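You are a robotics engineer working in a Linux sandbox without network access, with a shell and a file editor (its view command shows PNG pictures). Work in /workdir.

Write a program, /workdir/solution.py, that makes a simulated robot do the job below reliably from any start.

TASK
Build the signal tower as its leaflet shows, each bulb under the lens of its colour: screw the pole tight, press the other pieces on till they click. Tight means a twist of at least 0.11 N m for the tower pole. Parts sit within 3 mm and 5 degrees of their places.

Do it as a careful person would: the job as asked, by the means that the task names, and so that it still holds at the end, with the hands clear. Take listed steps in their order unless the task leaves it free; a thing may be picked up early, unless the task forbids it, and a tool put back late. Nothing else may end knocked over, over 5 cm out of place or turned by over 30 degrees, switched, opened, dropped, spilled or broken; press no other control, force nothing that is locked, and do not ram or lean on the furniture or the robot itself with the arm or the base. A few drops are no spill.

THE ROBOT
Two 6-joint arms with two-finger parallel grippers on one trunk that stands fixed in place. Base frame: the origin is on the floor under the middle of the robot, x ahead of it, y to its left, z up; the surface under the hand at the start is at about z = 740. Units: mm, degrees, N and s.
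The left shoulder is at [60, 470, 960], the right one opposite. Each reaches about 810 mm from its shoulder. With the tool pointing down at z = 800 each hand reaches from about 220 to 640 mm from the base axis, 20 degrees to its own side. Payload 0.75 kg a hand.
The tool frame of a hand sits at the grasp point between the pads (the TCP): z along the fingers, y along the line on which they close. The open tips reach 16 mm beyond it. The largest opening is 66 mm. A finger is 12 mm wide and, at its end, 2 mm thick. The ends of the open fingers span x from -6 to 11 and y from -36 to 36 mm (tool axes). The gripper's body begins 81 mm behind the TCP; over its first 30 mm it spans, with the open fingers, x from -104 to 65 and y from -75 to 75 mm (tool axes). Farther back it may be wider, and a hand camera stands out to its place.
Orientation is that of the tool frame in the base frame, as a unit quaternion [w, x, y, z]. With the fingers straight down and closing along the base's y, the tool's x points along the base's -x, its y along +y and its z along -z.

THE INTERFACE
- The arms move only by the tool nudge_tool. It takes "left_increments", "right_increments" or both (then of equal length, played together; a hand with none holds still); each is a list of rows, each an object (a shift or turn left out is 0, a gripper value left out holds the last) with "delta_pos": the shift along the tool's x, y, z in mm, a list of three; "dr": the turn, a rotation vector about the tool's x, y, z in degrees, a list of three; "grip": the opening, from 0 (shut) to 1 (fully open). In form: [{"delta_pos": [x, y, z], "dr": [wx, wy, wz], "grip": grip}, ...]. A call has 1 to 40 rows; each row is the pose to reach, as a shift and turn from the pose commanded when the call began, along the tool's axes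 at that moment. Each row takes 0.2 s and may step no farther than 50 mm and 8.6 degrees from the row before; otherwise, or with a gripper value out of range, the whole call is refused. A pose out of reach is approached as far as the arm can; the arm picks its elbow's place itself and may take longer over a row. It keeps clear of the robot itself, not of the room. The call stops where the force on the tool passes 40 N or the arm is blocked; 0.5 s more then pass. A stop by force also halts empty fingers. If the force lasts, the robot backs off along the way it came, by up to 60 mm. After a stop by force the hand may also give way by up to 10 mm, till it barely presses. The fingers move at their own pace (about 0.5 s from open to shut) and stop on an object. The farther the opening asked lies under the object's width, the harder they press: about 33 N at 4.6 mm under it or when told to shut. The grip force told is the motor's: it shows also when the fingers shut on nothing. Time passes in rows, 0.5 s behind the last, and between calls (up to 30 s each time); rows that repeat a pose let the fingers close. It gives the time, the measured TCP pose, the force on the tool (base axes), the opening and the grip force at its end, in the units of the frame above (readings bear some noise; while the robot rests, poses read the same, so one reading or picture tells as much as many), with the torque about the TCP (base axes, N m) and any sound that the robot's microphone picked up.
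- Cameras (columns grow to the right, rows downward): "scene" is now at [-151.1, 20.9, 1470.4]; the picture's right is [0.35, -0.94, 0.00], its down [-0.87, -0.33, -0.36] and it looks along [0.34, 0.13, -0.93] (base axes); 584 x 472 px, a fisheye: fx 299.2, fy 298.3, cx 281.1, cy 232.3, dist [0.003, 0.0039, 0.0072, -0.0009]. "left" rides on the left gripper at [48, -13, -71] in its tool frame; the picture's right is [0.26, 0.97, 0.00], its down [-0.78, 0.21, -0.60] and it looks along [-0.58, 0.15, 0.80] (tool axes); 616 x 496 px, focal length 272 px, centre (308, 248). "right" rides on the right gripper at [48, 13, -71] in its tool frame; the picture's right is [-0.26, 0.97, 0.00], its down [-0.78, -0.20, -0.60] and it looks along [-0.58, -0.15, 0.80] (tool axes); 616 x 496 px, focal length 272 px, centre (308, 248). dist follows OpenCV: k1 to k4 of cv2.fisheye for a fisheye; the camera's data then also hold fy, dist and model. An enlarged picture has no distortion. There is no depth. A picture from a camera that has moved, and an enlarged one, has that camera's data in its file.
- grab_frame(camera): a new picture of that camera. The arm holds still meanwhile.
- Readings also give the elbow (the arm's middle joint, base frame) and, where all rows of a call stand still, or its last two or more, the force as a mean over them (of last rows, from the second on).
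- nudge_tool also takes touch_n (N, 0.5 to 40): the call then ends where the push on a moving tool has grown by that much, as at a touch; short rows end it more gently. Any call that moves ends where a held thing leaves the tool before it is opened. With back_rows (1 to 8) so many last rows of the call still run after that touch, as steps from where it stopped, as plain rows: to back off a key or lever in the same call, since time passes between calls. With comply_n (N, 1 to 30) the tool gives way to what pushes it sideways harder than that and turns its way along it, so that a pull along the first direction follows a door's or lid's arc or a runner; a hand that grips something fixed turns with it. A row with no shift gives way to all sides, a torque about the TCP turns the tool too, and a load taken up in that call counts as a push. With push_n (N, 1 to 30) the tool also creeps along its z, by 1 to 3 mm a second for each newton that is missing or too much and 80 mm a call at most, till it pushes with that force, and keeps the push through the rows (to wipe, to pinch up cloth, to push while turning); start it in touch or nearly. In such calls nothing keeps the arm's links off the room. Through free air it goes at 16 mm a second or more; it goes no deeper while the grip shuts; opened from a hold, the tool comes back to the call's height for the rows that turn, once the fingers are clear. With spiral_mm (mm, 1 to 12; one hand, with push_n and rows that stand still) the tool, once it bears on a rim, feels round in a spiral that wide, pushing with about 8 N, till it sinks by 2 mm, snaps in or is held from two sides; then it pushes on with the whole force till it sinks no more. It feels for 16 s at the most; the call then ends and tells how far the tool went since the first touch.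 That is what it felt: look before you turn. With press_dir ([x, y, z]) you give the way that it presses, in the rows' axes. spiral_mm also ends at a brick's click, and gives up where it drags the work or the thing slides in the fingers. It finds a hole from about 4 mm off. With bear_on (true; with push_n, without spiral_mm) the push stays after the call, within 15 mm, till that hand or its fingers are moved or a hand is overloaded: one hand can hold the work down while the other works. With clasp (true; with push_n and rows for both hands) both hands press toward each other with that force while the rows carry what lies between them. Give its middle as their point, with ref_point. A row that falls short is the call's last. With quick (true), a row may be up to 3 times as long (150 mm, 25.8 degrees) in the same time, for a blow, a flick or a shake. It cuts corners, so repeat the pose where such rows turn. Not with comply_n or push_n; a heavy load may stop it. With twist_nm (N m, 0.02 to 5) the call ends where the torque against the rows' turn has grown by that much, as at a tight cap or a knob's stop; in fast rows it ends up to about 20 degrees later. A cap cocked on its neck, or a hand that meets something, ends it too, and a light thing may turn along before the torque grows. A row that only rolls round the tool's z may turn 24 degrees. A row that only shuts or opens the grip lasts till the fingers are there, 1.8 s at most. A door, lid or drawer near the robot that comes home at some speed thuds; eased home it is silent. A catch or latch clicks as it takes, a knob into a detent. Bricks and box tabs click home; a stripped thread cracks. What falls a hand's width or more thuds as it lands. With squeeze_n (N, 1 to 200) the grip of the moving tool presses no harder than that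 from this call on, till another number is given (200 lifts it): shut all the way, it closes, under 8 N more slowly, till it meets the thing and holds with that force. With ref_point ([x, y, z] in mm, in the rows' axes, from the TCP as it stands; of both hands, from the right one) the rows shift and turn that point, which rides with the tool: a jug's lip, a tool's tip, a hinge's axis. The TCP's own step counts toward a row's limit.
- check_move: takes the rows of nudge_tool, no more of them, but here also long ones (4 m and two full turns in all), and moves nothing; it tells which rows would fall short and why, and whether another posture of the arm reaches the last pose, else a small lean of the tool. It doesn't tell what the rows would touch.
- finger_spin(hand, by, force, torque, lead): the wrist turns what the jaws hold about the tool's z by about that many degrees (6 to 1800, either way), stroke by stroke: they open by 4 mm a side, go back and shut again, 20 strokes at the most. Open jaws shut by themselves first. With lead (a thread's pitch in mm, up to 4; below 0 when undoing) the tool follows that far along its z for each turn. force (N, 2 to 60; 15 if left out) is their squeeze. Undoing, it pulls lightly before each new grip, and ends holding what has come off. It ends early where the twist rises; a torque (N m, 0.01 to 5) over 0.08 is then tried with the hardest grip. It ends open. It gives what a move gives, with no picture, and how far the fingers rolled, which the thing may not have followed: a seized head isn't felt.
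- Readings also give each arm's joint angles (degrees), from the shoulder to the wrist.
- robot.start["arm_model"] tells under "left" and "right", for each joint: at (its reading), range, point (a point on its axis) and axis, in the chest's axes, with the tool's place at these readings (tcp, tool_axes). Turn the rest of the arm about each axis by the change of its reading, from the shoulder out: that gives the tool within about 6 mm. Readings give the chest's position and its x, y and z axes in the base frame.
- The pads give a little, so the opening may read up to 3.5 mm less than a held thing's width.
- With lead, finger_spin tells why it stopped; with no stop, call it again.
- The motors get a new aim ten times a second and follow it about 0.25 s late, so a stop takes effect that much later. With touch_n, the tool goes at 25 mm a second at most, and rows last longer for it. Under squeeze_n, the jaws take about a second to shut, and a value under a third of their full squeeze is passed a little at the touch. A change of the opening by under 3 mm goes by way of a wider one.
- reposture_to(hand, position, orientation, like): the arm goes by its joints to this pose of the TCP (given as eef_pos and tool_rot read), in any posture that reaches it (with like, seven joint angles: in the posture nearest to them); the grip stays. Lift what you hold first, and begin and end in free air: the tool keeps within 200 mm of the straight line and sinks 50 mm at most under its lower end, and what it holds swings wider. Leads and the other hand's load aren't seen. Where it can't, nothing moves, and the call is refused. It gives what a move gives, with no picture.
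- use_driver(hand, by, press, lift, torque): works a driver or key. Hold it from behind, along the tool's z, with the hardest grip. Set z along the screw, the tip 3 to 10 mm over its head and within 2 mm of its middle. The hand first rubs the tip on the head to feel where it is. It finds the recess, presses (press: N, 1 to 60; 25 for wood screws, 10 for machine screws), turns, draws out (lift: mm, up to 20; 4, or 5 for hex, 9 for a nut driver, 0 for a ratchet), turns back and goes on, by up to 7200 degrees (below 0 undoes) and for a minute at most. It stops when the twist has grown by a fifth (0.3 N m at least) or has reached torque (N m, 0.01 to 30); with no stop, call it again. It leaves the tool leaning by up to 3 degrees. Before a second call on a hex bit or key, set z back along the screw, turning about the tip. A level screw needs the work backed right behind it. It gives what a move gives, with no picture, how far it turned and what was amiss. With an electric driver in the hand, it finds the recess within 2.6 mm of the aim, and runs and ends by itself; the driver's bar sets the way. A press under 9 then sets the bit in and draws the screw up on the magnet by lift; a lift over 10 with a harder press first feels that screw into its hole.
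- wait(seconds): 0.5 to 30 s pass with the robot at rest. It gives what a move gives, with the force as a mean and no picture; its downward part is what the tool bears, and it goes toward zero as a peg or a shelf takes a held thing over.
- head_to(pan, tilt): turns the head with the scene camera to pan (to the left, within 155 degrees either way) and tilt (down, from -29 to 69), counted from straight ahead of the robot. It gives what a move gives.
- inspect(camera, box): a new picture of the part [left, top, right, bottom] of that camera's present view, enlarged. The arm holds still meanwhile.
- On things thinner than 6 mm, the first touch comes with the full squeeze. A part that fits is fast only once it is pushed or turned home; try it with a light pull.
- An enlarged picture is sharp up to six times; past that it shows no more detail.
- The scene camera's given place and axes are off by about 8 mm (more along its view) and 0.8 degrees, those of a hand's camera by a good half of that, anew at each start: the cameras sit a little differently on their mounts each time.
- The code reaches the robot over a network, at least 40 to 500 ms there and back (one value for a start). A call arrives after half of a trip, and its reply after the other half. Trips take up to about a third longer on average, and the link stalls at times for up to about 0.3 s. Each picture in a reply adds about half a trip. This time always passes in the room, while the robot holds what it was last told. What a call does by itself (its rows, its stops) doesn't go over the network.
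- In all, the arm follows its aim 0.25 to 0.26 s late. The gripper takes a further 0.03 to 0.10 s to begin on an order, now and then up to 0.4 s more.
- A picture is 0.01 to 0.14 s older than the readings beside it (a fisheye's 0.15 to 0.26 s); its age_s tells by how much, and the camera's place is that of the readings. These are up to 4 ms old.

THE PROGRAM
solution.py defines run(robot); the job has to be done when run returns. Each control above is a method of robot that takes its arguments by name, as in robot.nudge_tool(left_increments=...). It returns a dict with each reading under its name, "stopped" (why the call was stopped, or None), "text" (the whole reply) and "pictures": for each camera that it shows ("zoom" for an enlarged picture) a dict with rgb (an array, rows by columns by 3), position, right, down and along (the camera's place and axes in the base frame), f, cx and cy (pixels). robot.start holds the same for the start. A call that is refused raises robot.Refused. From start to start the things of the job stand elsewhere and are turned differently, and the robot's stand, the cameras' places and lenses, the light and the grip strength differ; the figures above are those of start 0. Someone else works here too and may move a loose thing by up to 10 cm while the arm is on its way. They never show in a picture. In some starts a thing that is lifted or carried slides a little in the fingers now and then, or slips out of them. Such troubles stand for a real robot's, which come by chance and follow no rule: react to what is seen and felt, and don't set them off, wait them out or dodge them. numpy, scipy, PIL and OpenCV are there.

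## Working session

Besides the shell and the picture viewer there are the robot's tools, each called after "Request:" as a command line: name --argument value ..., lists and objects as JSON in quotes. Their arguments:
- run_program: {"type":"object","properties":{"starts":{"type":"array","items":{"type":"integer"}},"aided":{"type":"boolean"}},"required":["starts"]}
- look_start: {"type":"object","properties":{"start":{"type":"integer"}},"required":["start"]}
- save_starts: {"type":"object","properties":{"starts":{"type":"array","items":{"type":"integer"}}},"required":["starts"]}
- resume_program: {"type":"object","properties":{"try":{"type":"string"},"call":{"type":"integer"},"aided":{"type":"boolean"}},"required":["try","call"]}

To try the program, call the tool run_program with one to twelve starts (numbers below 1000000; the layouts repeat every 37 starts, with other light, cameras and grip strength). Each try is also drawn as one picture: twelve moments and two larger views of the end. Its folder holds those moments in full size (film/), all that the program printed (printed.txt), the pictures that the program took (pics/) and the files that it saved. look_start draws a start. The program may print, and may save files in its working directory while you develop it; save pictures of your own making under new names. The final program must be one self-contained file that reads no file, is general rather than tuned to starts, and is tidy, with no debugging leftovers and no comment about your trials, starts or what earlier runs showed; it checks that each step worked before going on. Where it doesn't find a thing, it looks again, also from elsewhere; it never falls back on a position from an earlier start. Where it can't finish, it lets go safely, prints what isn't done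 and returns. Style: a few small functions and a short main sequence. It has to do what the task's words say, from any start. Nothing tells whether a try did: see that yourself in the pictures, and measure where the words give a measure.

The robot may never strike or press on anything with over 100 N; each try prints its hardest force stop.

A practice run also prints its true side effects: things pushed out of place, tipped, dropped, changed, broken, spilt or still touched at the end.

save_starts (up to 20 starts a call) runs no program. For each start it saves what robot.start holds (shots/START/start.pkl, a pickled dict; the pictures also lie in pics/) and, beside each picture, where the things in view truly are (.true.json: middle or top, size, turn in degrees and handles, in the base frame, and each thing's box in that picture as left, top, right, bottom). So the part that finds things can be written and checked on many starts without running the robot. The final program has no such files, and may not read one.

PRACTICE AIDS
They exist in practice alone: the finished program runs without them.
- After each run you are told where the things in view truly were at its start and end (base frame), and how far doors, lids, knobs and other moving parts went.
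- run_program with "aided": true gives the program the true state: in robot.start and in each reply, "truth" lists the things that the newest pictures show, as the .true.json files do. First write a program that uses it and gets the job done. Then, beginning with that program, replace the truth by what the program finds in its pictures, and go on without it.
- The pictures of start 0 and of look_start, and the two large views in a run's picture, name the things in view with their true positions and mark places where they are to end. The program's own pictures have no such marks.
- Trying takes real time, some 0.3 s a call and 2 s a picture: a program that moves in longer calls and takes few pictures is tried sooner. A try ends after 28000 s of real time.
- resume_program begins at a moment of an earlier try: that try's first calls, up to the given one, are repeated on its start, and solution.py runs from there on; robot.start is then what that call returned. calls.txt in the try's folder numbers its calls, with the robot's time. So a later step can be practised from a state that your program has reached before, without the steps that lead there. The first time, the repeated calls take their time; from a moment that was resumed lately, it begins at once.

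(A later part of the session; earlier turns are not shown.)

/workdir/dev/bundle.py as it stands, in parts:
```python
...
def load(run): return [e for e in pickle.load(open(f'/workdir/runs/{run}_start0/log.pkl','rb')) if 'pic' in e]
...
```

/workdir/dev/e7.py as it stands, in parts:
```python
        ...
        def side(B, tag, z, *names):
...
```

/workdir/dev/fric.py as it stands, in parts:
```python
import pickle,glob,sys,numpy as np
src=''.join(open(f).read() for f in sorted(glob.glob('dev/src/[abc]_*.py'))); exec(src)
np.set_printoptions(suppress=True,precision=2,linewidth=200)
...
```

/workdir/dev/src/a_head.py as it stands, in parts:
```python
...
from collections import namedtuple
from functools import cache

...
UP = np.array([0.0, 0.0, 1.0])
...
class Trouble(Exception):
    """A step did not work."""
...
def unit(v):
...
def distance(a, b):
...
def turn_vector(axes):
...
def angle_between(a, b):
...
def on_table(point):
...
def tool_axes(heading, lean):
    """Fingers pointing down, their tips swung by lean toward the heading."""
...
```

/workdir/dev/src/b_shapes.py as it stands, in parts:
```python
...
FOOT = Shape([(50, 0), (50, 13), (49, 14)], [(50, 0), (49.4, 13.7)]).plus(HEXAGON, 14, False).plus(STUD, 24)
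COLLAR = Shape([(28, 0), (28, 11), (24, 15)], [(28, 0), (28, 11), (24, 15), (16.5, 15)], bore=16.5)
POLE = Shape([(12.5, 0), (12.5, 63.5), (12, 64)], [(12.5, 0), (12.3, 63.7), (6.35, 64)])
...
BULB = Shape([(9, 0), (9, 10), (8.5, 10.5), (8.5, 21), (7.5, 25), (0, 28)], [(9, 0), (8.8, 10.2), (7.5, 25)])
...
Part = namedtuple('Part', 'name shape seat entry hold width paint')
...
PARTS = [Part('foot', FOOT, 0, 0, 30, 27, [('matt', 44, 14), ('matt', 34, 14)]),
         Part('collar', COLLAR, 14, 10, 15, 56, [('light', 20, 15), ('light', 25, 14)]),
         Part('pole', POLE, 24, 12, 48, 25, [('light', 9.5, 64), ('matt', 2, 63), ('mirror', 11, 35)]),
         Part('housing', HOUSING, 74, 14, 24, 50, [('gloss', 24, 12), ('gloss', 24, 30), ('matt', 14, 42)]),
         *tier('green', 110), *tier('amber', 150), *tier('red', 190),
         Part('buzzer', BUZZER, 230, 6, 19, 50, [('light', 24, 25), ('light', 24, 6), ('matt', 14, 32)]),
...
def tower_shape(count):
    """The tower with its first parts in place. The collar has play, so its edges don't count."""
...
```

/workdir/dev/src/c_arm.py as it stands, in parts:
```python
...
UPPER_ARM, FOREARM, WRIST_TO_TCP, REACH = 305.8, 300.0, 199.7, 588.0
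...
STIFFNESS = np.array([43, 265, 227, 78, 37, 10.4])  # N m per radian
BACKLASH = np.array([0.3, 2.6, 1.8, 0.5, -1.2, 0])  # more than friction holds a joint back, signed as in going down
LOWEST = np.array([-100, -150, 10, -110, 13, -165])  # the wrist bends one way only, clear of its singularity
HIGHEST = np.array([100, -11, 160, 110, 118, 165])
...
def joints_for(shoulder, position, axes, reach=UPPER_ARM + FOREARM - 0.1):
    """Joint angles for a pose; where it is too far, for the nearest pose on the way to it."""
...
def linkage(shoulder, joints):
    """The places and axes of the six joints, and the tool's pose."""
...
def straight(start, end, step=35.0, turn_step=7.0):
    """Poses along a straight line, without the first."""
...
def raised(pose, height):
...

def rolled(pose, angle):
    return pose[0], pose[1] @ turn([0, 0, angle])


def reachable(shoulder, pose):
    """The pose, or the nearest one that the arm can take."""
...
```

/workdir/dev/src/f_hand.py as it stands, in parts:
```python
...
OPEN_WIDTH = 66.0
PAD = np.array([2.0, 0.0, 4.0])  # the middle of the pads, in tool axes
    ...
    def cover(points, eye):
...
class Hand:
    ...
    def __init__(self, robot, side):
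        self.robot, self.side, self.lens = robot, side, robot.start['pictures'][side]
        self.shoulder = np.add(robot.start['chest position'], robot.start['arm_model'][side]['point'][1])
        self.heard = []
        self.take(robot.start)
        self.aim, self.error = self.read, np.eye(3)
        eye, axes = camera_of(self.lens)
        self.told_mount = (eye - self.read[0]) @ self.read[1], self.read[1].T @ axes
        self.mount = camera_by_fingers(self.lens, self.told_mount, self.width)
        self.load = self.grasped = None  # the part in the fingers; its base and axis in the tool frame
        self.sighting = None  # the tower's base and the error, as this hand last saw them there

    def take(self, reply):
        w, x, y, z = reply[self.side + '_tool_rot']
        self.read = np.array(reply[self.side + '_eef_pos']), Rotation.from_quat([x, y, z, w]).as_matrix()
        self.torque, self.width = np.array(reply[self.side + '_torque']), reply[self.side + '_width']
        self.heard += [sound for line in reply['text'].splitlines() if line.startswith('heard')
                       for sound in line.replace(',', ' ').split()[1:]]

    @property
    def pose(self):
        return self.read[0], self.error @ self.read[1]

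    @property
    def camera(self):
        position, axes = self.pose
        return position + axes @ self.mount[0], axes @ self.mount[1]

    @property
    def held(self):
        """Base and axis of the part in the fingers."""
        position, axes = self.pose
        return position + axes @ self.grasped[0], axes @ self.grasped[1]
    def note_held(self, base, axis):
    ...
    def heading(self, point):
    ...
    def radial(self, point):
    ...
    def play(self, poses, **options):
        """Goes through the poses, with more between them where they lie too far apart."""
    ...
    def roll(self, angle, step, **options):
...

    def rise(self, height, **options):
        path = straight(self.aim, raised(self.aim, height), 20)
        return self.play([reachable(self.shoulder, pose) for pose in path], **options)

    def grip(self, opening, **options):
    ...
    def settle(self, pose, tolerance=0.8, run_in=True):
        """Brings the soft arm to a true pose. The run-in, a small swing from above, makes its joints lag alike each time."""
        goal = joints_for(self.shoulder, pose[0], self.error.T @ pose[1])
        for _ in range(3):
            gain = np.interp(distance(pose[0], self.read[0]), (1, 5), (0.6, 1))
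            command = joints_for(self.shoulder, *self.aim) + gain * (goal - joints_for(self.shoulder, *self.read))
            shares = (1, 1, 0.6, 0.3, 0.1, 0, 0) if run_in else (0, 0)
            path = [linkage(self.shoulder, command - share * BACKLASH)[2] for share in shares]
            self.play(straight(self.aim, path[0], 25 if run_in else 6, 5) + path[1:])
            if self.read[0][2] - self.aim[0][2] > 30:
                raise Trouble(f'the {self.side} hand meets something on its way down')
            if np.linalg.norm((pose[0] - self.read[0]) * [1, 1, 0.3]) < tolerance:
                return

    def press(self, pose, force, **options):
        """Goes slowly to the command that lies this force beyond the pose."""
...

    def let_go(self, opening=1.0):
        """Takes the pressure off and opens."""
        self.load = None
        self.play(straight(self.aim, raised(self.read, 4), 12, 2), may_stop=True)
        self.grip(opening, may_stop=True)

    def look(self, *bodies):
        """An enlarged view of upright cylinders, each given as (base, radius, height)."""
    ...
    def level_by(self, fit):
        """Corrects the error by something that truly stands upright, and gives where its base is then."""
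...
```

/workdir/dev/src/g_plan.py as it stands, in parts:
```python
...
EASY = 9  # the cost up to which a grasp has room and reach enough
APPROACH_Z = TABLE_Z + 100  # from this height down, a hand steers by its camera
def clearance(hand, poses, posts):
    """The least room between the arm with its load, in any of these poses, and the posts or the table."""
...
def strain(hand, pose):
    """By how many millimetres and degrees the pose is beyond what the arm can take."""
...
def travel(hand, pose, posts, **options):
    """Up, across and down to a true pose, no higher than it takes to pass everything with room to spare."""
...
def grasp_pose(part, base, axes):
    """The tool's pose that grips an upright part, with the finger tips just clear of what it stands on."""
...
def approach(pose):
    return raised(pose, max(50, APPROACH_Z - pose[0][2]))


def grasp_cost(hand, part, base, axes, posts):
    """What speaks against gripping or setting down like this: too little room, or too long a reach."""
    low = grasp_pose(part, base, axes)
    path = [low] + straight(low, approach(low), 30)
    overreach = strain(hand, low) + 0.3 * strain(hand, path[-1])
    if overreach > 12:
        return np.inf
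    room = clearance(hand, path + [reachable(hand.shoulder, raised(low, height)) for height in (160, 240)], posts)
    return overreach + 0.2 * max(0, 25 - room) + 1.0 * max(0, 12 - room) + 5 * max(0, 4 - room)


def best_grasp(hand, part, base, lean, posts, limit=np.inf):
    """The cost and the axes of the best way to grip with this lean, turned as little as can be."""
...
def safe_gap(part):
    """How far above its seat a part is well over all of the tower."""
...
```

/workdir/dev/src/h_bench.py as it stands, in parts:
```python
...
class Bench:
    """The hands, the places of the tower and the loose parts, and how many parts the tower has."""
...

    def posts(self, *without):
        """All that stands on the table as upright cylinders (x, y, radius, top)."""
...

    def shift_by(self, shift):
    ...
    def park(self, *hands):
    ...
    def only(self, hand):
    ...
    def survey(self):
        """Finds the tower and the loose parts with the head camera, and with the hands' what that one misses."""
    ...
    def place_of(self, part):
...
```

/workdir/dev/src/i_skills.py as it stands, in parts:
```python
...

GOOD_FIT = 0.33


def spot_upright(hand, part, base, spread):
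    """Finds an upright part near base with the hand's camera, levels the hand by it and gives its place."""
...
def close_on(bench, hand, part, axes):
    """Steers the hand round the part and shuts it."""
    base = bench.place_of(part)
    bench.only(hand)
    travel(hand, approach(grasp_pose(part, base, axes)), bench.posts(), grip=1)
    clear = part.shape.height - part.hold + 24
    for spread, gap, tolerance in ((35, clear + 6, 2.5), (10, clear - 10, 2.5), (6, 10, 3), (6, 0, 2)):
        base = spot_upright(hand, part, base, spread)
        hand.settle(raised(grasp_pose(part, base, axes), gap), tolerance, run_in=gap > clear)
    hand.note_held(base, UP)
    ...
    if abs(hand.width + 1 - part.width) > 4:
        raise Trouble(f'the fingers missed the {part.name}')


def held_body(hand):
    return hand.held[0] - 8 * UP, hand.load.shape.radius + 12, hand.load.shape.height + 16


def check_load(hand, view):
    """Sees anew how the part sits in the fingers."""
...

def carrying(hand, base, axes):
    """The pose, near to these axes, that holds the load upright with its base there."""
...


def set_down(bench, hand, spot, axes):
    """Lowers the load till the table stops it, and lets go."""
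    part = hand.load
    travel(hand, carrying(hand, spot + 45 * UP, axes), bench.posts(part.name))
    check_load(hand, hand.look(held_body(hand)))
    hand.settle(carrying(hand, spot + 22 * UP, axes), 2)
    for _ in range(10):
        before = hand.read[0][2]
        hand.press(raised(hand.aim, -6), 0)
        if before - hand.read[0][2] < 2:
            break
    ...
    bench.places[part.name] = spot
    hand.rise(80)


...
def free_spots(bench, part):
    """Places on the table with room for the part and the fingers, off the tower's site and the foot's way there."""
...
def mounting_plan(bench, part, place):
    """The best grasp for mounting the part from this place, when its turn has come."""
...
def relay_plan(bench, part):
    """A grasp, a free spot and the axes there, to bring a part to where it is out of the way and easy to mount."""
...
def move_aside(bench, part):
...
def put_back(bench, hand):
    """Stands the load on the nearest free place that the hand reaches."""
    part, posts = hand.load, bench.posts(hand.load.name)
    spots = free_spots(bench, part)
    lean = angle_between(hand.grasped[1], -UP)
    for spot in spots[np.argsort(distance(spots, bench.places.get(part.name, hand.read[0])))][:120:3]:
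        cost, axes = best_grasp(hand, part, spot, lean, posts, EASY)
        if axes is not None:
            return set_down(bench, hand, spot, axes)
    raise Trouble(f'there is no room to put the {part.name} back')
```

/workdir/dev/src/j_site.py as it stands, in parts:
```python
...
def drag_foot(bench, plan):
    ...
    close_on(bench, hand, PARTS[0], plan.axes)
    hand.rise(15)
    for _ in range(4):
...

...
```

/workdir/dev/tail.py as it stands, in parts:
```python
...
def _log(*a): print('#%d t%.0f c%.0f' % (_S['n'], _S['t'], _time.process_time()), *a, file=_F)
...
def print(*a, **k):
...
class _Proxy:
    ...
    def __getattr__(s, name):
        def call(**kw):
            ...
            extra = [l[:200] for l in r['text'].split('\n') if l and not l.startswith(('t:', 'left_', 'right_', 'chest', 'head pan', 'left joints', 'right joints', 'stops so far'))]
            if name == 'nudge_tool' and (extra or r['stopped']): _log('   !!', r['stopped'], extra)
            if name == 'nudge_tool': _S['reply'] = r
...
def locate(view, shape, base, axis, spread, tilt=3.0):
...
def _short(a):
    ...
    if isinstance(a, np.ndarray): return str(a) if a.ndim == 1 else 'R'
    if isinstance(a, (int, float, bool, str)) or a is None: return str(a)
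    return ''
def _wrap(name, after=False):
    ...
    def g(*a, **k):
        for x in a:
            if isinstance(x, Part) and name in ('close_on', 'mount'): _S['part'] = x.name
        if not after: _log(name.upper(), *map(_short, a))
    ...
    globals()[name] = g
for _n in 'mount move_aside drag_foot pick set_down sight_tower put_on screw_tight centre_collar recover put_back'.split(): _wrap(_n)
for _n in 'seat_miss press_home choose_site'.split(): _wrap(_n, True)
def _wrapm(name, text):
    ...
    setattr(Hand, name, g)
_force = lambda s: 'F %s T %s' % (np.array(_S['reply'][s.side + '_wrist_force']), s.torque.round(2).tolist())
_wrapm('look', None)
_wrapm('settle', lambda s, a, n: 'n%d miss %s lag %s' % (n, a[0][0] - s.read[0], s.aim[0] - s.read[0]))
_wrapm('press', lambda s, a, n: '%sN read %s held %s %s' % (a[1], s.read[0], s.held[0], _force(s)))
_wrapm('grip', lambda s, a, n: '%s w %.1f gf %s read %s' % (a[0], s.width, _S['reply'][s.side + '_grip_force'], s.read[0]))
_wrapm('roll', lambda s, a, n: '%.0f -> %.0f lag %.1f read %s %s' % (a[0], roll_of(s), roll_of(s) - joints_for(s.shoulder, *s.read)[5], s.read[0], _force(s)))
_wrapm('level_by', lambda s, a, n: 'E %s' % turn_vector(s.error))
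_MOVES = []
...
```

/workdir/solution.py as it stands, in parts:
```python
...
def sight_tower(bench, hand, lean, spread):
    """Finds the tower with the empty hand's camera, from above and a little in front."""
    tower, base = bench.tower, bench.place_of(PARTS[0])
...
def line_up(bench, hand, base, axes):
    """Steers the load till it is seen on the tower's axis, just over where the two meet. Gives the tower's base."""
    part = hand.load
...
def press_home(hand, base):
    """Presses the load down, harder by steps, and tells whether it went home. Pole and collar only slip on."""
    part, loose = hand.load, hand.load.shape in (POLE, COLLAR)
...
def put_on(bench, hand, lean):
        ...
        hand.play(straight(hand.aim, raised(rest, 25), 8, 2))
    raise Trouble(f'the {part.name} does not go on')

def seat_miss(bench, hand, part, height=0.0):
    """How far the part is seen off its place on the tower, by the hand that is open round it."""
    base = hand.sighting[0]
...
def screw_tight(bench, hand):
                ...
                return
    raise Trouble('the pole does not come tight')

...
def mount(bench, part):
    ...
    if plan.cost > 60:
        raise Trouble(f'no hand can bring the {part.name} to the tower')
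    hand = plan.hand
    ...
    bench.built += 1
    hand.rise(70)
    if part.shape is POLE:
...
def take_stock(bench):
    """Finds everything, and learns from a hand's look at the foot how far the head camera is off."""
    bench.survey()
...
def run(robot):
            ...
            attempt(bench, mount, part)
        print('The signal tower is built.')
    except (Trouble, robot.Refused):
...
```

```bash
cd /workdir; cp -r dev/src dev/src_026; python - <<'E'
import re
def sub(f, a, b, n=1):
    p='dev/src/'+f; s=open(p).read(); assert s.count(a)>=1, (f,a); open(p,'w').write(s.replace(a,b) if n==0 else s.replace(a,b,n))
sub('a_head.py','from functools import cache','from contextlib import suppress\nfrom functools import cache')
sub('b_shapes.py',"Part('pole', POLE, 24, 12, 48, 25","Part('pole', POLE, 24, 12, 40, 25")
sub('c_arm.py',"BACKLASH = np.array([0.3, 2.6, 1.8, 0.5, -1.2, 0])  # more than friction holds a joint back, signed as in going down\n",
"""FRICTION = np.array([0.25, 1.2, 0.55, 0.3, 0.35, 0.3])  # how far a joint trails its command
SAG = np.array([0, 0.4, 0, 0, 0, 0])  # how far its load bends it
RUN_IN = np.array([0.3, 2.6, 1.8, 0.5, -1.2, 0])  # a swing as in going down, wider than the friction's slack
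""")
sub('c_arm.py','''def rolled(pose, angle):''','''def drawn_back(pose, length):
    return pose[0] - length * pose[1][:, 2], pose[1]


def rolled(pose, angle):''')
sub('f_hand.py','BACKLASH','RUN_IN')
sub('f_hand.py',"        self.heard = []\n","        self.snaps = self.pops = 0  # the joints heard to click home, and to come apart\n")
sub('f_hand.py',"""        self.sighting = None  # the tower's base and the error, as this hand last saw them there
""","""        self.sighting = None  # the tower's base and the error, as this hand last saw them there
        self.misses = []  # the axes of the grasps that have just failed
""")
sub('f_hand.py',"""        self.torque, self.width = np.array(reply[self.side + '_torque']), reply[self.side + '_width']
        self.heard += [sound for line in reply['text'].splitlines() if line.startswith('heard')
                       for sound in line.replace(',', ' ').split()[1:]]
""","""        self.width = reply[self.side + '_width']
        heard = ' '.join(line for line in reply['text'].splitlines() if line.startswith('heard'))
        self.snaps, self.pops = self.snaps + heard.count('snap'), self.pops + heard.count('pop')
""")
sub('f_hand.py',"""    def rise(self, height, **options):
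        path = straight(self.aim, raised(self.aim, height), 20)
        return self.play([reachable(self.shoulder, pose) for pose in path], **options)
""","""    def glide(self, pose):
        \"\"\"Goes straight from where the tool is, with each joint's command ahead of it by what friction takes.\"\"\"
        path = np.array([joints_for(self.shoulder, *step, REACH).clip(LOWEST, HIGHEST)
                         for step in [self.read] + straight(self.read, pose, 12)])
        commands = path - SAG + FRICTION * np.tanh(np.gradient(path, axis=0) / 0.15)
        self.play([linkage(self.shoulder, joints)[2] for joints in commands], may_stop=True)

    def rise(self, height):
        self.glide(raised(self.read, height))
""")
sub('f_hand.py',"""    def let_go(self, opening=1.0):
        \"\"\"Takes the pressure off and opens.\"\"\"
        self.load = None
        self.play(straight(self.aim, raised(self.read, 4), 12, 2), may_stop=True)
        self.grip(opening, may_stop=True)
""","""    def let_go(self):
        \"\"\"Takes the pressure off and opens.\"\"\"
        self.load = None
        self.play(straight(self.aim, self.read, 12, 2), may_stop=True)
        for _ in range(3):
            if self.width < OPEN_WIDTH - 3:
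                self.grip(1, may_stop=True)
""")
sub('g_plan.py',"""    return raised(pose, max(50, APPROACH_Z - pose[0][2]))
""","""    \"\"\"Where the way to a grasp begins: back along the fingers, so that the camera has the part in view.\"\"\"
    return drawn_back(pose, max(50, APPROACH_Z - pose[0][2]) / -pose[1][2, 2])
""")
sub('g_plan.py',"""    path = [low] + straight(low, approach(low), 30)
    overreach = strain(hand, low) + 0.3 * strain(hand, path[-1])
    if overreach > 12:
        return np.inf
    room = clearance(hand, path + [reachable(hand.shoulder, raised(low, height)) for height in (160, 240)], posts)
    return overreach + 0.2 * max(0, 25 - room) + 1.0 * max(0, 12 - room) + 5 * max(0, 4 - room)
""","""    high = approach(low)
    overreach = strain(hand, low) + 0.3 * max(strain(hand, high), strain(hand, raised(low, 70)))
    if overreach > 12:
        return np.inf
    above = [raised(low, height) for height in (45, 100, 170, 240)] + [raised(high, height) for height in (80, 160)]
    room = clearance(hand, [low] + straight(low, high) + [reachable(hand.shoulder, pose) for pose in above], posts)
    failed = sum(np.linalg.norm(turn_vector(axes.T @ other)) < 40 for other in hand.misses)
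    return overreach + 4 * failed + 0.2 * max(0, 25 - room) + 1.0 * max(0, 12 - room) + 5 * max(0, 4 - room)
""")
sub('h_bench.py',"""    def posts(self, *without):""","""    @property
    def open_joints(self):
        \"\"\"How many of the pressed-on parts are not fast, going by the sounds.\"\"\"
        return max(self.built - 3, 0) - sum(hand.snaps - hand.pops for hand in self.hands)

    def posts(self, *without):""")
sub('i_skills.py',"GOOD_FIT = 0.33\n","GOOD_FIT, SURE_FIT = 0.33, 0.48\n")
sub('i_skills.py',"""    bench.only(hand)
    travel(hand, approach(""","""    bench.only(hand)
    hand.misses.append(axes)
    travel(hand, approach(""")
sub('i_skills.py',"hand.settle(raised(grasp_pose(part, base, axes), gap), tolerance, run_in=gap > clear)","hand.settle(drawn_back(grasp_pose(part, base, axes), gap), tolerance, run_in=gap > clear)")
sub('i_skills.py',"""        raise Trouble(f'the fingers missed the {part.name}')
""","""        raise Trouble(f'the fingers missed the {part.name}')
    hand.misses.clear()
""")
s=open('dev/src/i_skills.py').read()
a=s.index('def held_body'); b=s.index('def carrying')
s=s[:a]+'''def sight_held(hand, part, *bodies):
    """Sees anew how the part sits between the fingers, where it may have slid down. Gives the view."""
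    (base, axis), fits = hand.held, []
    view = hand.look((base - 25 * UP, part.shape.radius + 12, part.shape.height + 33), *bodies)
    for slide in np.arange(0, part.shape.height - part.hold + 12, 11):
        fits.append(locate(view, part.shape, base - slide * UP, axis, 8))
        if fits[-1].score > SURE_FIT:
            break
    fit = max(fits, key=lambda one: one.score)
    if fit.score < GOOD_FIT or hand.width < part.width - 6:
        raise Trouble(f'the {part.name} is not in the fingers as it should be')
    hand.note_held(fit.base, fit.axis)
    view.covers.append(part.shape.cover(fit.base, fit.axis))
    return view


def pick(bench, hand, part, axes):
    close_on(bench, hand, part, axes)
    hand.load = part
    hand.rise(35)
    sight_held(hand, part)


'''+s[b:]
s=s.replace('''    travel(hand, carrying(hand, spot + 45 * UP, axes), bench.posts(part.name))
    check_load(hand, hand.look(held_body(hand)))
    hand.settle(carrying(hand, spot + 22 * UP, axes), 2)
    for _ in range(10):
        before = hand.read[0][2]
        hand.press(raised(hand.aim, -6), 0)
''','''    travel(hand, carrying(hand, spot + 55 * UP, axes), bench.posts(part.name), may_stop=True)
    with suppress(Trouble):
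        sight_held(hand, part)
        hand.settle(carrying(hand, spot + 22 * UP, axes), 2)
    for _ in range(15):
        before = hand.read[0][2]
        hand.press(raised(hand.aim, -6), 0, may_stop=True)
''').replace('hand.rise(80)','hand.rise(70)')
open('dev/src/i_skills.py','w').write(s)
E
cat > dev/src/k_mount.py <<'E'
# ---------------------------------------------------------------- putting a part on the tower

POLE_THREAD = 7.0  # how far the pole goes down on its thread


def sight_tower(bench, hand, lean, spread):
    """Finds the tower with the empty hand's camera, from above and a little in front."""
    tower, base = bench.tower, bench.place_of(PARTS[0])
    if hand.sighting:
        hand.error = hand.sighting[1]
    position = base + (tower.shape.height + 45) * UP - (35 + lean) * unit((base - hand.shoulder) * [1, 1, 0])
    bench.only(hand)
    travel(hand, (position, tool_axes(hand.heading(base), min(lean, 24))), bench.posts(), grip=1)
    base = spot_upright(hand, tower, base, spread)
    hand.sighting, bench.watcher, bench.places['foot'] = (base, hand.error), hand, on_table(base)


def sight_with_tower(hand, part, spread):
    """Fits the part between the fingers and the tower under it in one picture. Gives the tower's base."""
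    tower, base = tower_shape(PARTS.index(part)), hand.sighting[0]
    low = tower.height - 70 if tower.height > 140 else 0
    view = sight_held(hand, part, (base + (low - spread / 2) * UP, (28 if low else FOOT.radius) + spread, tower.height - low))
    fit = locate(view, tower, base, UP, spread, 1.0)
    if fit.score < GOOD_FIT:
        raise Trouble(f'the tower is not seen under the {part.name}')
    base = hand.level_by(fit)
    hand.sighting = base, hand.error
    return base


def line_up(hand, axes):
    """Steers the load till it is seen on the tower's axis, just over where the two meet."""
    part = hand.load
    for spread, gap in [(14, 12), (5, 3)] + [(3, 3)] * 4:
        entry = sight_with_tower(hand, part, spread) + (part.seat + part.entry + gap) * UP
        if np.linalg.norm((entry - hand.held[0]) * [1, 1, 0.3]) < 0.9 and angle_between(hand.held[1], UP) < 1.3:
            break
        hand.settle(carrying(hand, entry, axes), 0.8 if gap < 5 else 2)


def press_home(hand):
    """Presses the load down, harder by steps, and tells whether it went home. Pole and collar only slip on."""
    part, snaps = hand.load, hand.snaps
    seat = hand.sighting[0][2] + part.seat + POLE_THREAD * (part.shape is POLE)
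    seated = raised(hand.aim, seat - hand.held[0][2])
    for force in (0, 3, 7, 12, 18, 24)[:5 if part.shape is BULB else 6]:
        stopped = hand.press(seated, force, may_stop=True)
        gap = hand.held[0][2] - seat
        if hand.snaps > snaps or (part.shape in (POLE, COLLAR) and gap < 2.5):
            return True
        if stopped or (force >= 12 and gap > min(part.entry - 2.5, 6)):
            break
    hand.press(seated, 0, may_stop=True)
    return hand.snaps > snaps


def seat_miss(hand, part, height=0.0):
    """How far the part is seen off its place on the tower, by the hand that is open round it."""
    hand.note_held(hand.sighting[0] + (part.seat + height) * UP, UP)
    base = sight_with_tower(hand, part, 8)
    return hand.held[0] - base - part.seat * UP


def is_centred(hand, part):
    with suppress(Trouble):
        return np.linalg.norm(seat_miss(hand, part)) < 2


def put_on(bench, hand, lean):
    """Carries the load over the tower and presses it home. The collar has play, and is set anew till it is centred."""
    part, (base, hand.error) = hand.load, hand.sighting
    axes = tool_axes(hand.heading(base), lean)
    travel(hand, carrying(hand, base + (part.seat + safe_gap(part)) * UP, axes), bench.posts(part.name))
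    for left in reversed(range(4)):
        line_up(hand, axes)
        if press_home(hand):
            hand.let_go()
            if part.shape is not COLLAR or is_centred(hand, part) or not left:
                return
            hand.grip(0)
            hand.load = part
        hand.rise(25)
    raise Trouble(f'the {part.name} does not go on')


def mount(bench, part):
    bench.site = bench.place_of(PARTS[0])
    plan = mounting_plan(bench, part, bench.place_of(part))
    if plan.cost > EASY and relay_plan(bench, part)[0] < plan.cost - 4:
        move_aside(bench, part)
        plan = mounting_plan(bench, part, bench.place_of(part))
    if plan.cost > 60:
        raise Trouble(f'no hand can bring the {part.name} to the tower')
    if bench.watcher is not plan.hand:
        sight_tower(bench, plan.hand, plan.lean, 30)
    pick(bench, plan.hand, part, plan.axes)
    put_on(bench, plan.hand, plan.lean)
    bench.built += 1
    plan.hand.rise(60)


# ---------------------------------------------------------------- screwing the pole tight

STROKE = -150, 120  # the wrist's roll from and to
TIGHT = 0.14  # N m: the 0.11 asked for and some to spare


def roll_of(hand):
    return joints_for(hand.shoulder, *hand.aim)[5]


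def roll_lag(hand):
    return roll_of(hand) - joints_for(hand.shoulder, *hand.read)[5]


def firm_up(hand, level):
    """Turns on slowly, pressing the foot ever harder on the table. The soft roll joint's lag tells the twist."""
    lags = []
    for force in (8, 13, 18):
        hand.press(rolled(level, roll_of(hand)), force)
        hand.roll(10, 3)
        lags.append(roll_lag(hand))
    hand.press(rolled(level, roll_of(hand)), 0)
    hand.grip(1)
    hand.roll(8, 3)
    idle = roll_lag(hand)
    hand.aim = rolled(hand.aim, FRICTION[5] - idle)  # a stop leaves the command a little off the pose that is read
    return STIFFNESS[5] * np.radians(max(lags) - idle)


def reach_round_pole(bench, hand):
    """Brings the open fingers round the pole on its stud, and gives how far the pole has yet to go down."""
    pole, height = PARTS[2], POLE_THREAD / 2
    sight_tower(bench, hand, 0, 20)
    for gap, tolerance in ((35, 2), (10, 1.5), (0, 0.8)):
        base = hand.sighting[0]
        hand.settle(raised(grasp_pose(pole, base + (pole.seat + height) * UP, tool_axes(hand.heading(base), 0)), gap), tolerance)
        height = seat_miss(hand, pole, height)[2]
    return height


def screw_tight(bench):
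    """Turns the pole down stroke by stroke, till it stands on the hexagon and takes a firm twist."""
    hand = min(bench.hands, key=lambda one: one.radial(bench.place_of(PARTS[0])))
    height = reach_round_pole(bench, hand)
    rest = rolled(hand.aim, -roll_of(hand))
    for stroke in range(12):
        level = raised(rest, -min(stroke, height))
        hand.roll(STROKE[0] - roll_of(hand), 23)
        hand.grip(0, squeeze_n=200)
        hand.press(rolled(level, STROKE[0]), 10)
        if hand.roll(STROKE[1] - STROKE[0], 15, twist_nm=0.14, may_stop=True) or stroke > height:
            twist = firm_up(hand, level)
            hand.roll(-roll_of(hand), 23)
            if twist > TIGHT and seat_miss(hand, PARTS[2])[2] < 1.5:
                return hand.rise(60)
        else:
            hand.press(rolled(level, roll_of(hand)), 0)
            hand.grip(0.65)
    raise Trouble('the pole does not come tight')


# ---------------------------------------------------------------- pressing a joint home again

SIDE_LEAN, SIDE_START = 78, 85


def side_pose(part, base, axes):
    return base + (part.seat + min(18, part.shape.height / 2)) * UP - axes @ PAD, axes


def side_plan(bench, part):
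    """The hand and the axes that best reach a part of the finished tower from the side."""
    base, posts = bench.place_of(PARTS[0]), bench.posts('foot')

    def cost(plan):
        pose = side_pose(part, base, plan[1])
        path = [pose] + [raised(drawn_back(pose, SIDE_START), height) for height in (0, 100)]
        bend = joints_for(plan[0].shoulder, *pose)[4]
        return sum(strain(plan[0], step) for step in path) + max(0, 30 - clearance(plan[0], path, posts)) \
            + 0.05 * abs(bend - 70) + 4 * sum(np.allclose(plan[1], other, atol=0.3) for other in plan[0].misses)

    return min(((hand, tool_axes(hand.heading(base) + offset, SIDE_LEAN))
                for hand in bench.hands for offset in range(-120, 121, 10)), key=cost)


def bear(hand, way, travel_limit):
    """Pushes down (1) or pulls up (-1) ever harder, till a joint clicks or the hand has gone that far."""
    rest, height, snaps = hand.aim, hand.read[0][2], hand.snaps
    for force in range(3, 31, 3):
        if hand.snaps > snaps or way * (height - hand.read[0][2]) > travel_limit:
            break
        hand.press(rest, way * force)


def press_from_side(bench, part):
    """Grips a part of the tower lightly from the side and presses it down."""
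    (hand, axes), base, snaps = side_plan(bench, part), bench.place_of(PARTS[0]), sum(one.snaps for one in bench.hands)
    bench.only(hand)
    hand.misses.append(axes)
    travel(hand, drawn_back(side_pose(part, base, axes), SIDE_START), bench.posts(), grip=1)
    for spread, gap, tolerance in ((30, 55, 3), (10, 35, 2), (6, 18, 2), (5, 0, 1.5), (4, 0, 1)):
        base = spot_upright(hand, bench.tower, base, spread)
        hand.settle(drawn_back(side_pose(part, base, axes), gap), tolerance, run_in=False)
    hand.grip(0, squeeze_n=10)
    for way, travel_limit in ((1, 4), (-1, 6), (1, 6)):
        if sum(one.snaps for one in bench.hands) == snaps:
            bear(hand, way, travel_limit)
    hand.let_go()
    hand.glide(drawn_back(hand.read, SIDE_START))


def make_fast(bench):
    """Pressing on top can pop a joint below, mostly the housing's. Those are pressed home again."""
    housing, upper = PARTS[3], [part for part in PARTS[4:] if part.shape is not BULB]
    for part in [housing] * 3 + upper + [housing] * 2:
        if bench.open_joints > 0:
            press_from_side(bench, part)
    if bench.open_joints > 0:
        raise Trouble('a joint of the tower is not fast')


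E
cat > dev/src/z_main.py <<'E'
# ---------------------------------------------------------------- the job

def take_stock(bench):
    """Finds everything, and learns from a hand's look at the foot how far the head camera is off."""
    bench.survey()
    foot = bench.place_of(PARTS[0])
    sight_tower(bench, min(bench.hands, key=lambda hand: hand.radial(foot)), 24, 45)
    bench.shift_by(bench.places['foot'] - foot)


def empty_hands(bench):
    """Stands what a hand carries on the table, lets go of anything else and draws back."""
    for hand in bench.hands:
        if hand.load and hand.width > 5:
            hand.rise(50)
            with suppress(Trouble, bench.robot.Refused):
                put_back(bench, hand)
        hand.let_go()
        hand.glide(drawn_back(hand.read, 50))


def attempt(bench, step, *arguments):
    """Does a step. After a trouble it empties the hands, looks at everything anew and tries again."""
    for tries in range(4):
        try:
            if tries:
                bench.watcher = None
                bench.survey()
            return step(bench, *arguments)
        except (Trouble, bench.robot.Refused) as trouble:
            print(f'Trouble: {trouble}.')
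            empty_hands(bench)
    raise Trouble(f'{step.__name__} failed')


def run(robot):
    bench = Bench(robot)
    try:
        for step in (take_stock, place_foot, clear_site):
            attempt(bench, step)
        for part in PARTS[1:]:
            attempt(bench, mount, part)
            if part.shape is POLE:
                attempt(bench, screw_tight)
        attempt(bench, make_fast)
        print('The signal tower is built.')
    except Trouble as trouble:
        print(f'Not done: {trouble}. Not mounted: {", ".join(part.name for part in bench.loose) or "nothing"}.')
    with suppress(Trouble):
        bench.park()
E
sed -i 's/hand.rise(15)/hand.rise(4)/' dev/src/j_site.py; grep -n "rise" dev/src/j_site.py
```

```text
39:    hand.rise(4)
49:    hand.rise(60)
```

```bash
cd /workdir; python - <<'E'
def sub(f, a, b, n=1):
    p=('dev/src/' if f!='tail.py' else 'dev/')+f; s=open(p).read(); assert s.count(a)>=1, (f,a); open(p,'w').write(s.replace(a,b) if n==0 else s.replace(a,b,n))
sub('j_site.py','hand.rise(4)','hand.play([raised(hand.aim, 15)])')
sub('k_mount.py','''def bear(hand, way, travel_limit):
    """Pushes down (1) or pulls up (-1) ever harder, till a joint clicks or the hand has gone that far."""
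    rest, height, snaps = hand.aim, hand.read[0][2], hand.snaps
    for force in range(3, 31, 3):
        if hand.snaps > snaps or way * (height - hand.read[0][2]) > travel_limit:
            break
        hand.press(rest, way * force)
''','''def bear(hand, way, snaps):
    """Pushes down (1) or pulls up (-1) ever harder, till the hand has heard more snaps than these or has moved."""
    rest = hand.read
    for force in range(3, 34, 3):
        if hand.snaps == snaps and way * (rest[0][2] - hand.read[0][2]) < 4:
            hand.press(rest, way * force)
''')
sub('k_mount.py',"(hand, axes), base, snaps = side_plan(bench, part), bench.place_of(PARTS[0]), sum(one.snaps for one in bench.hands)","(hand, axes), base = side_plan(bench, part), bench.place_of(PARTS[0])")
sub('k_mount.py','''    hand.grip(0, squeeze_n=10)
    for way, travel_limit in ((1, 4), (-1, 6), (1, 6)):
        if sum(one.snaps for one in bench.hands) == snaps:
            bear(hand, way, travel_limit)
''','''    snaps = hand.snaps
    hand.grip(0, squeeze_n=10)
    for way in (1, -1, 1):
        bear(hand, way, snaps)
''')
sub('i_skills.py','''    spots = free_spots(bench, part)
    lean = angle_between(hand.grasped[1], -UP)
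    for spot in spots[np.argsort(distance(spots, bench.places.get(part.name, hand.read[0])))][:120:3]:
        cost, axes = best_grasp(hand, part, spot, lean, posts, EASY)
        if axes is not None:
            return set_down(bench, hand, spot, axes)
''','''    spots, lean = free_spots(bench, part), angle_between(hand.grasped[1], -UP)
    spots = spots[np.argsort(distance(spots, bench.place_of(part)))][:240:4]
    for limit in (EASY, 60):
        for spot in (bench.place_of(part), *spots):
            axes = best_grasp(hand, part, spot, lean, posts, limit)[1]
            if axes is not None:
                return set_down(bench, hand, spot, axes)
''')
sub('tail.py',"if name == 'nudge_tool' and (extra or r['stopped']): _log('   !!', r['stopped'], extra)","if (name == 'nudge_tool' and (extra or r['stopped'])) or 'heard' in r['text']: _log('   !!', name if name != 'nudge_tool' else '', (r['stopped'] or '')[:70], [e for e in extra if not e.startswith('stopped')])")
sub('tail.py',"screw_tight centre_collar recover put_back'","screw_tight empty_hands put_back press_from_side make_fast'")
sub('tail.py',"'seat_miss press_home choose_site'","'seat_miss press_home choose_site firm_up'")
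sub('tail.py',"s.torque.round(2).tolist()","_S['reply'][s.side + '_torque']")
sub('tail.py',"('close_on', 'mount')","('close_on', 'mount', 'press_from_side')")
sub('tail.py',"    if isinstance(a, (int, float, bool, str))","    if isinstance(a, float): return '%.3f' % a\n    if isinstance(a, (int, float, bool, str))")
sub('tail.py',"_wrapm('level_by'","_wrapm('glide', lambda s, a, n: 'miss %s turn %s' % (a[0][0] - s.read[0], turn_vector(a[0][1] @ s.read[1].T)))\n_wrapm('level_by'")
sub('tail.py',"% (a[1], s.read[0], s.held[0], _force(s)))","% (a[1], s.read[0], s.held[0] if s.grasped else '', _force(s)))")
E
cat > /tmp/sp.py <<'E'
exec(open('dev/load.py').read())
class R: pass
r=R(); r.start=pickle.load(open('shots/0/start.pkl','rb'))
b=Bench(r); b.built=12
b.leaflets=[(x,y,20,850) for x in (690,) for y in range(-200,200,20)]+[(740,y,30,1010) for y in range(-200,200,20)]
for foot in [(385,-16),(415,29),(322,-10),(286,28),(450,-60),(430,100),(480,-120),(300,-120),(500,150),(520,0)]:
    b.places={'foot':on_table(foot)}
    for part in (PARTS[3],PARTS[9],PARTS[11]):
        t=time.time(); h,ax=side_plan(b,part); pose=side_pose(part,b.places['foot'],ax); back=drawn_back(pose,SIDE_START)
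        off=(np.degrees(np.arctan2(ax[1,2],ax[0,2]))-h.heading(pose[0])+180)%360-180
        print(foot,part.name,h.side,'rad %.0f off %.0f'%(h.radial(pose[0]),off),joints_for(h.shoulder,*pose),joints_for(h.shoulder,*back),'strain %.1f %.1f %.1f'%(strain(h,pose),strain(h,back),strain(h,raised(back,100))),'clear %.0f %.0f'%(clearance(h,[pose,back],b.posts('foot')),clearance(h,[back],b.posts())),back[0]-200*ax[:,2])
E
python /tmp/sp.py
```

```text
(385, -16) housing right rad 556 off 50 [  34.9  -29.1   79.9   98.3   67.8 -140.2] [  24.6  -34.3   86.9   90.7   74.3 -141.6] strain 0.0 0.0 0.0 clear 44 53 [ 455.2 -289.4  894. ]
(385, -16) red lens right rad 556 off -50 [ 73.9 -44.4  81.8 -92.7  66.5 125.7] [ 84.2 -49.8  87.5 -86.5  74.7 126.2] strain 0.0 0.0 0.0 clear 160 53 [ 103.6  -37.7 1010. ]
(385, -16) cover right rad 556 off -50 [ 73.9 -50.3  79.6 -89.2  66.4 117. ] [ 84.2 -55.6  84.8 -84.3  75.4 117.4] strain 0.0 0.0 0.0 clear 216 54 [ 103.6  -37.7 1066. ]
(415, 29) housing left rad 564 off -50 [-32.  -28.2  77.8 -98.1  67.4 139. ] [-21.8 -33.5  85.1 -90.8  74.  140.6] strain 0.0 0.0 0.0 clear 44 53 [469.6 305.9 894. ]
(415, 29) red lens left rad 564 off 50 [ -70.3  -43.4   79.7   92.4   66.2 -124.6] [ -80.5  -48.8   85.7   86.6   74.3 -125.3] strain 0.0 0.0 0.0 clear 160 53 [ 132.8   34.6 1010. ]
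(415, 29) cover left rad 564 off -50 [-32.  -49.1  77.6 -88.9  66.1 116. ] [-21.8 -54.5  83.  -84.3  75.  116.6] strain 0.0 0.0 0.0 clear 185 54 [ 469.6  305.9 1066. ]
(322, -10) housing right rad 527 off 50 [  39.6  -32.2   87.5   99.    69.2 -144.9] [  28.5  -37.    93.5   90.1   75.5 -145.6] strain 0.0 0.0 0.0 clear 44 53 [ 420.1 -274.7  894. ]
(322, -10) red lens right rad 527 off -50 [ 81.1 -48.4  89.3 -93.3  67.7 129.5] [ 92.1 -53.4  94.1 -86.1  76.  129.3] strain 0.0 0.0 0.0 clear 160 53 [  44.3  -60.6 1010. ]
(322, -10) cover right rad 527 off 50 [  39.6  -54.7   87.2   89.9   67.4 -120.5] [  28.5  -59.6   91.3   83.9   76.8 -120.2] strain 0.0 0.0 0.0 clear 216 54 [ 420.1 -274.7 1066. ]
(286, 28) housing left rad 494 off 50 [ -85.4  -35.3   95.5   99.3   70.9 -149.9] [ -97.3  -39.7  100.4   88.9   76.8 -150. ] strain 0.0 0.0 0.0 clear 44 53 [ 10.9  91.  894. ]
(286, 28) red lens left rad 494 off 50 [ -85.4  -52.7   97.4   93.6   69.2 -133.5] [ -97.3  -57.3  101.    85.    77.7 -132.6] strain 0.0 0.0 0.0 clear 160 53 [  10.9   91.  1010. ]
(286, 28) cover left rad 494 off -50 [-40.4 -59.5  95.2 -90.2  68.9 123.9] [-28.5 -64.   98.3 -83.1  78.7 123. ] strain 0.0 0.0 0.0 clear 216 54 [ 395.8  288.  1066. ]
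(450, -60) housing right rad 564 off 50 [  27.3  -28.2   77.8   98.1   67.4 -139. ] [  17.1  -33.5   85.1   90.8   74.  -140.6] strain 0.0 0.0 0.0 clear 44 53 [ 481.7 -340.5  894. ]
(450, -60) red lens right rad 564 off -50 [ 65.6 -43.4  79.7 -92.4  66.2 124.6] [ 75.7 -48.8  85.7 -86.6  74.3 125.3] strain 0.0 0.0 0.0 clear 160 53 [ 168.3  -42.5 1010. ]
(450, -60) cover right rad 564 off -50 [ 65.6 -49.1  77.6 -88.9  66.1 116. ] [ 75.7 -54.5  83.  -84.3  75.  116.6] strain 0.0 0.0 0.0 clear 216 54 [ 168.3  -42.5 1066. ]
(430, 100) housing left rad 521 off -50 [-23.9 -32.8  89.1 -99.1  69.6 145.9] [-12.7 -37.6  94.9 -89.9  75.8 146.5] strain 0.0 0.0 0.0 clear 44 53 [454.5 381.2 894. ]
(430, 100) red lens left rad 521 off -50 [-23.9 -49.3  90.9 -93.4  68.  130.3] [-12.7 -54.2  95.5 -85.9  76.4 130. ] strain 0.0 0.0 0.0 clear 160 53 [ 454.5  381.2 1010. ]
(430, 100) cover left rad 521 off 50 [ -66.   -55.6   88.8   90.    67.7 -121.2] [ -77.3  -60.5   92.7   83.8   77.2 -120.8] strain 0.0 0.0 0.0 clear 216 54 [ 148.8   75.3 1066. ]
(480, -120) housing right rad 545 off -50 [ 59.8 -30.4  83.  -98.7  68.4 142.2] [ 70.4 -35.4  89.6 -90.5  74.8 143.3] strain 0.0 0.0 0.0 clear 44 53 [202.2 -70.1 894. ]
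(480, -120) red lens right rad 545 off 50 [  19.8  -46.1   84.9   93.    67.  -127.3] [   9.2  -51.2   90.2   86.4   75.2 -127.5] strain 0.0 0.0 0.0 clear 141 53 [ 479.1 -402.3 1010. ]
(480, -120) cover right rad 545 off -50 [ 59.8 -52.1  82.8 -89.5  66.8 118.4] [ 70.4 -57.2  87.5 -84.2  75.9 118.5] strain 0.0 0.0 0.0 clear 213 54 [ 202.2  -70.1 1066. ]
(300, -120) housing left rad 635 off -60 [-50.1 -11.   39.3 -84.9  73.7 116.3] [-41.6 -16.2  46.5 -81.4  80.8 119.2] strain 0.0 0.0 0.0 clear 44 53 [473.2 102.9 894. ]
(300, -120) red lens right rad 422 off -50 [ 82.7 -61.1 112.8 -92.5  72.7 140.8] [ 97.2 -65.  114.2 -80.9  82.  138.7] strain 0.0 0.0 0.0 clear 160 53 [  19.1 -147.4 1010. ]
(300, -120) cover right rad 422 off -50 [ 82.7 -69.3 110.6 -89.2  72.5 129.8] [ 97.2 -72.8 111.2 -79.6  83.8 128. ] strain 0.0 0.0 0.0 clear 216 54 [  19.1 -147.4 1066. ]
(500, 150) housing left rad 542 off -50 [-15.9 -30.7  83.8 -98.7  68.5 142.6] [ -5.2 -35.7  90.3 -90.4  74.9 143.7] strain 0.0 0.0 0.0 clear 44 53 [480.3 431.6 894. ]
(500, 150) red lens left rad 542 off 50 [ -56.1  -46.5   85.6   93.1   67.1 -127.7] [ -66.8  -51.6   90.9   86.3   75.3 -127.8] strain 0.0 0.0 0.0 clear 160 53 [ 226.1   81.7 1010. ]
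(500, 150) cover left rad 542 off -50 [-15.9 -52.5  83.5 -89.6  66.9 118.8] [ -5.2 -57.6  88.1 -84.1  76.1 118.8] strain 0.0 0.0 0.0 clear 149 54 [ 480.3  431.6 1066. ]
(520, 0) housing left rad 655 off -50 [-29.6 -14.1  46.  -92.1  63.4 119.8] [-21.2 -22.   59.  -89.5  70.4 125.3] strain 0.0 0.0 0.0 clear 44 53 [547.5 280.9 894. ]
(520, 0) red lens left rad 655 off 50 [ -61.6  -27.4   48.6   86.8   63.5 -107.9] [ -70.   -35.    59.7   85.2   71.  -112.3] strain 0.0 0.0 0.0 clear 160 53 [ 238.6  -21.7 1010. ]
(520, 0) cover left rad 655 off 50 [-61.6 -31.7  45.7  83.3  64.2 -99.9] [ -70.   -39.4   56.5   82.7   71.8 -104.3] strain 0.0 0.0 0.0 clear 176 54 [ 238.6  -21.7 1066. ]
```

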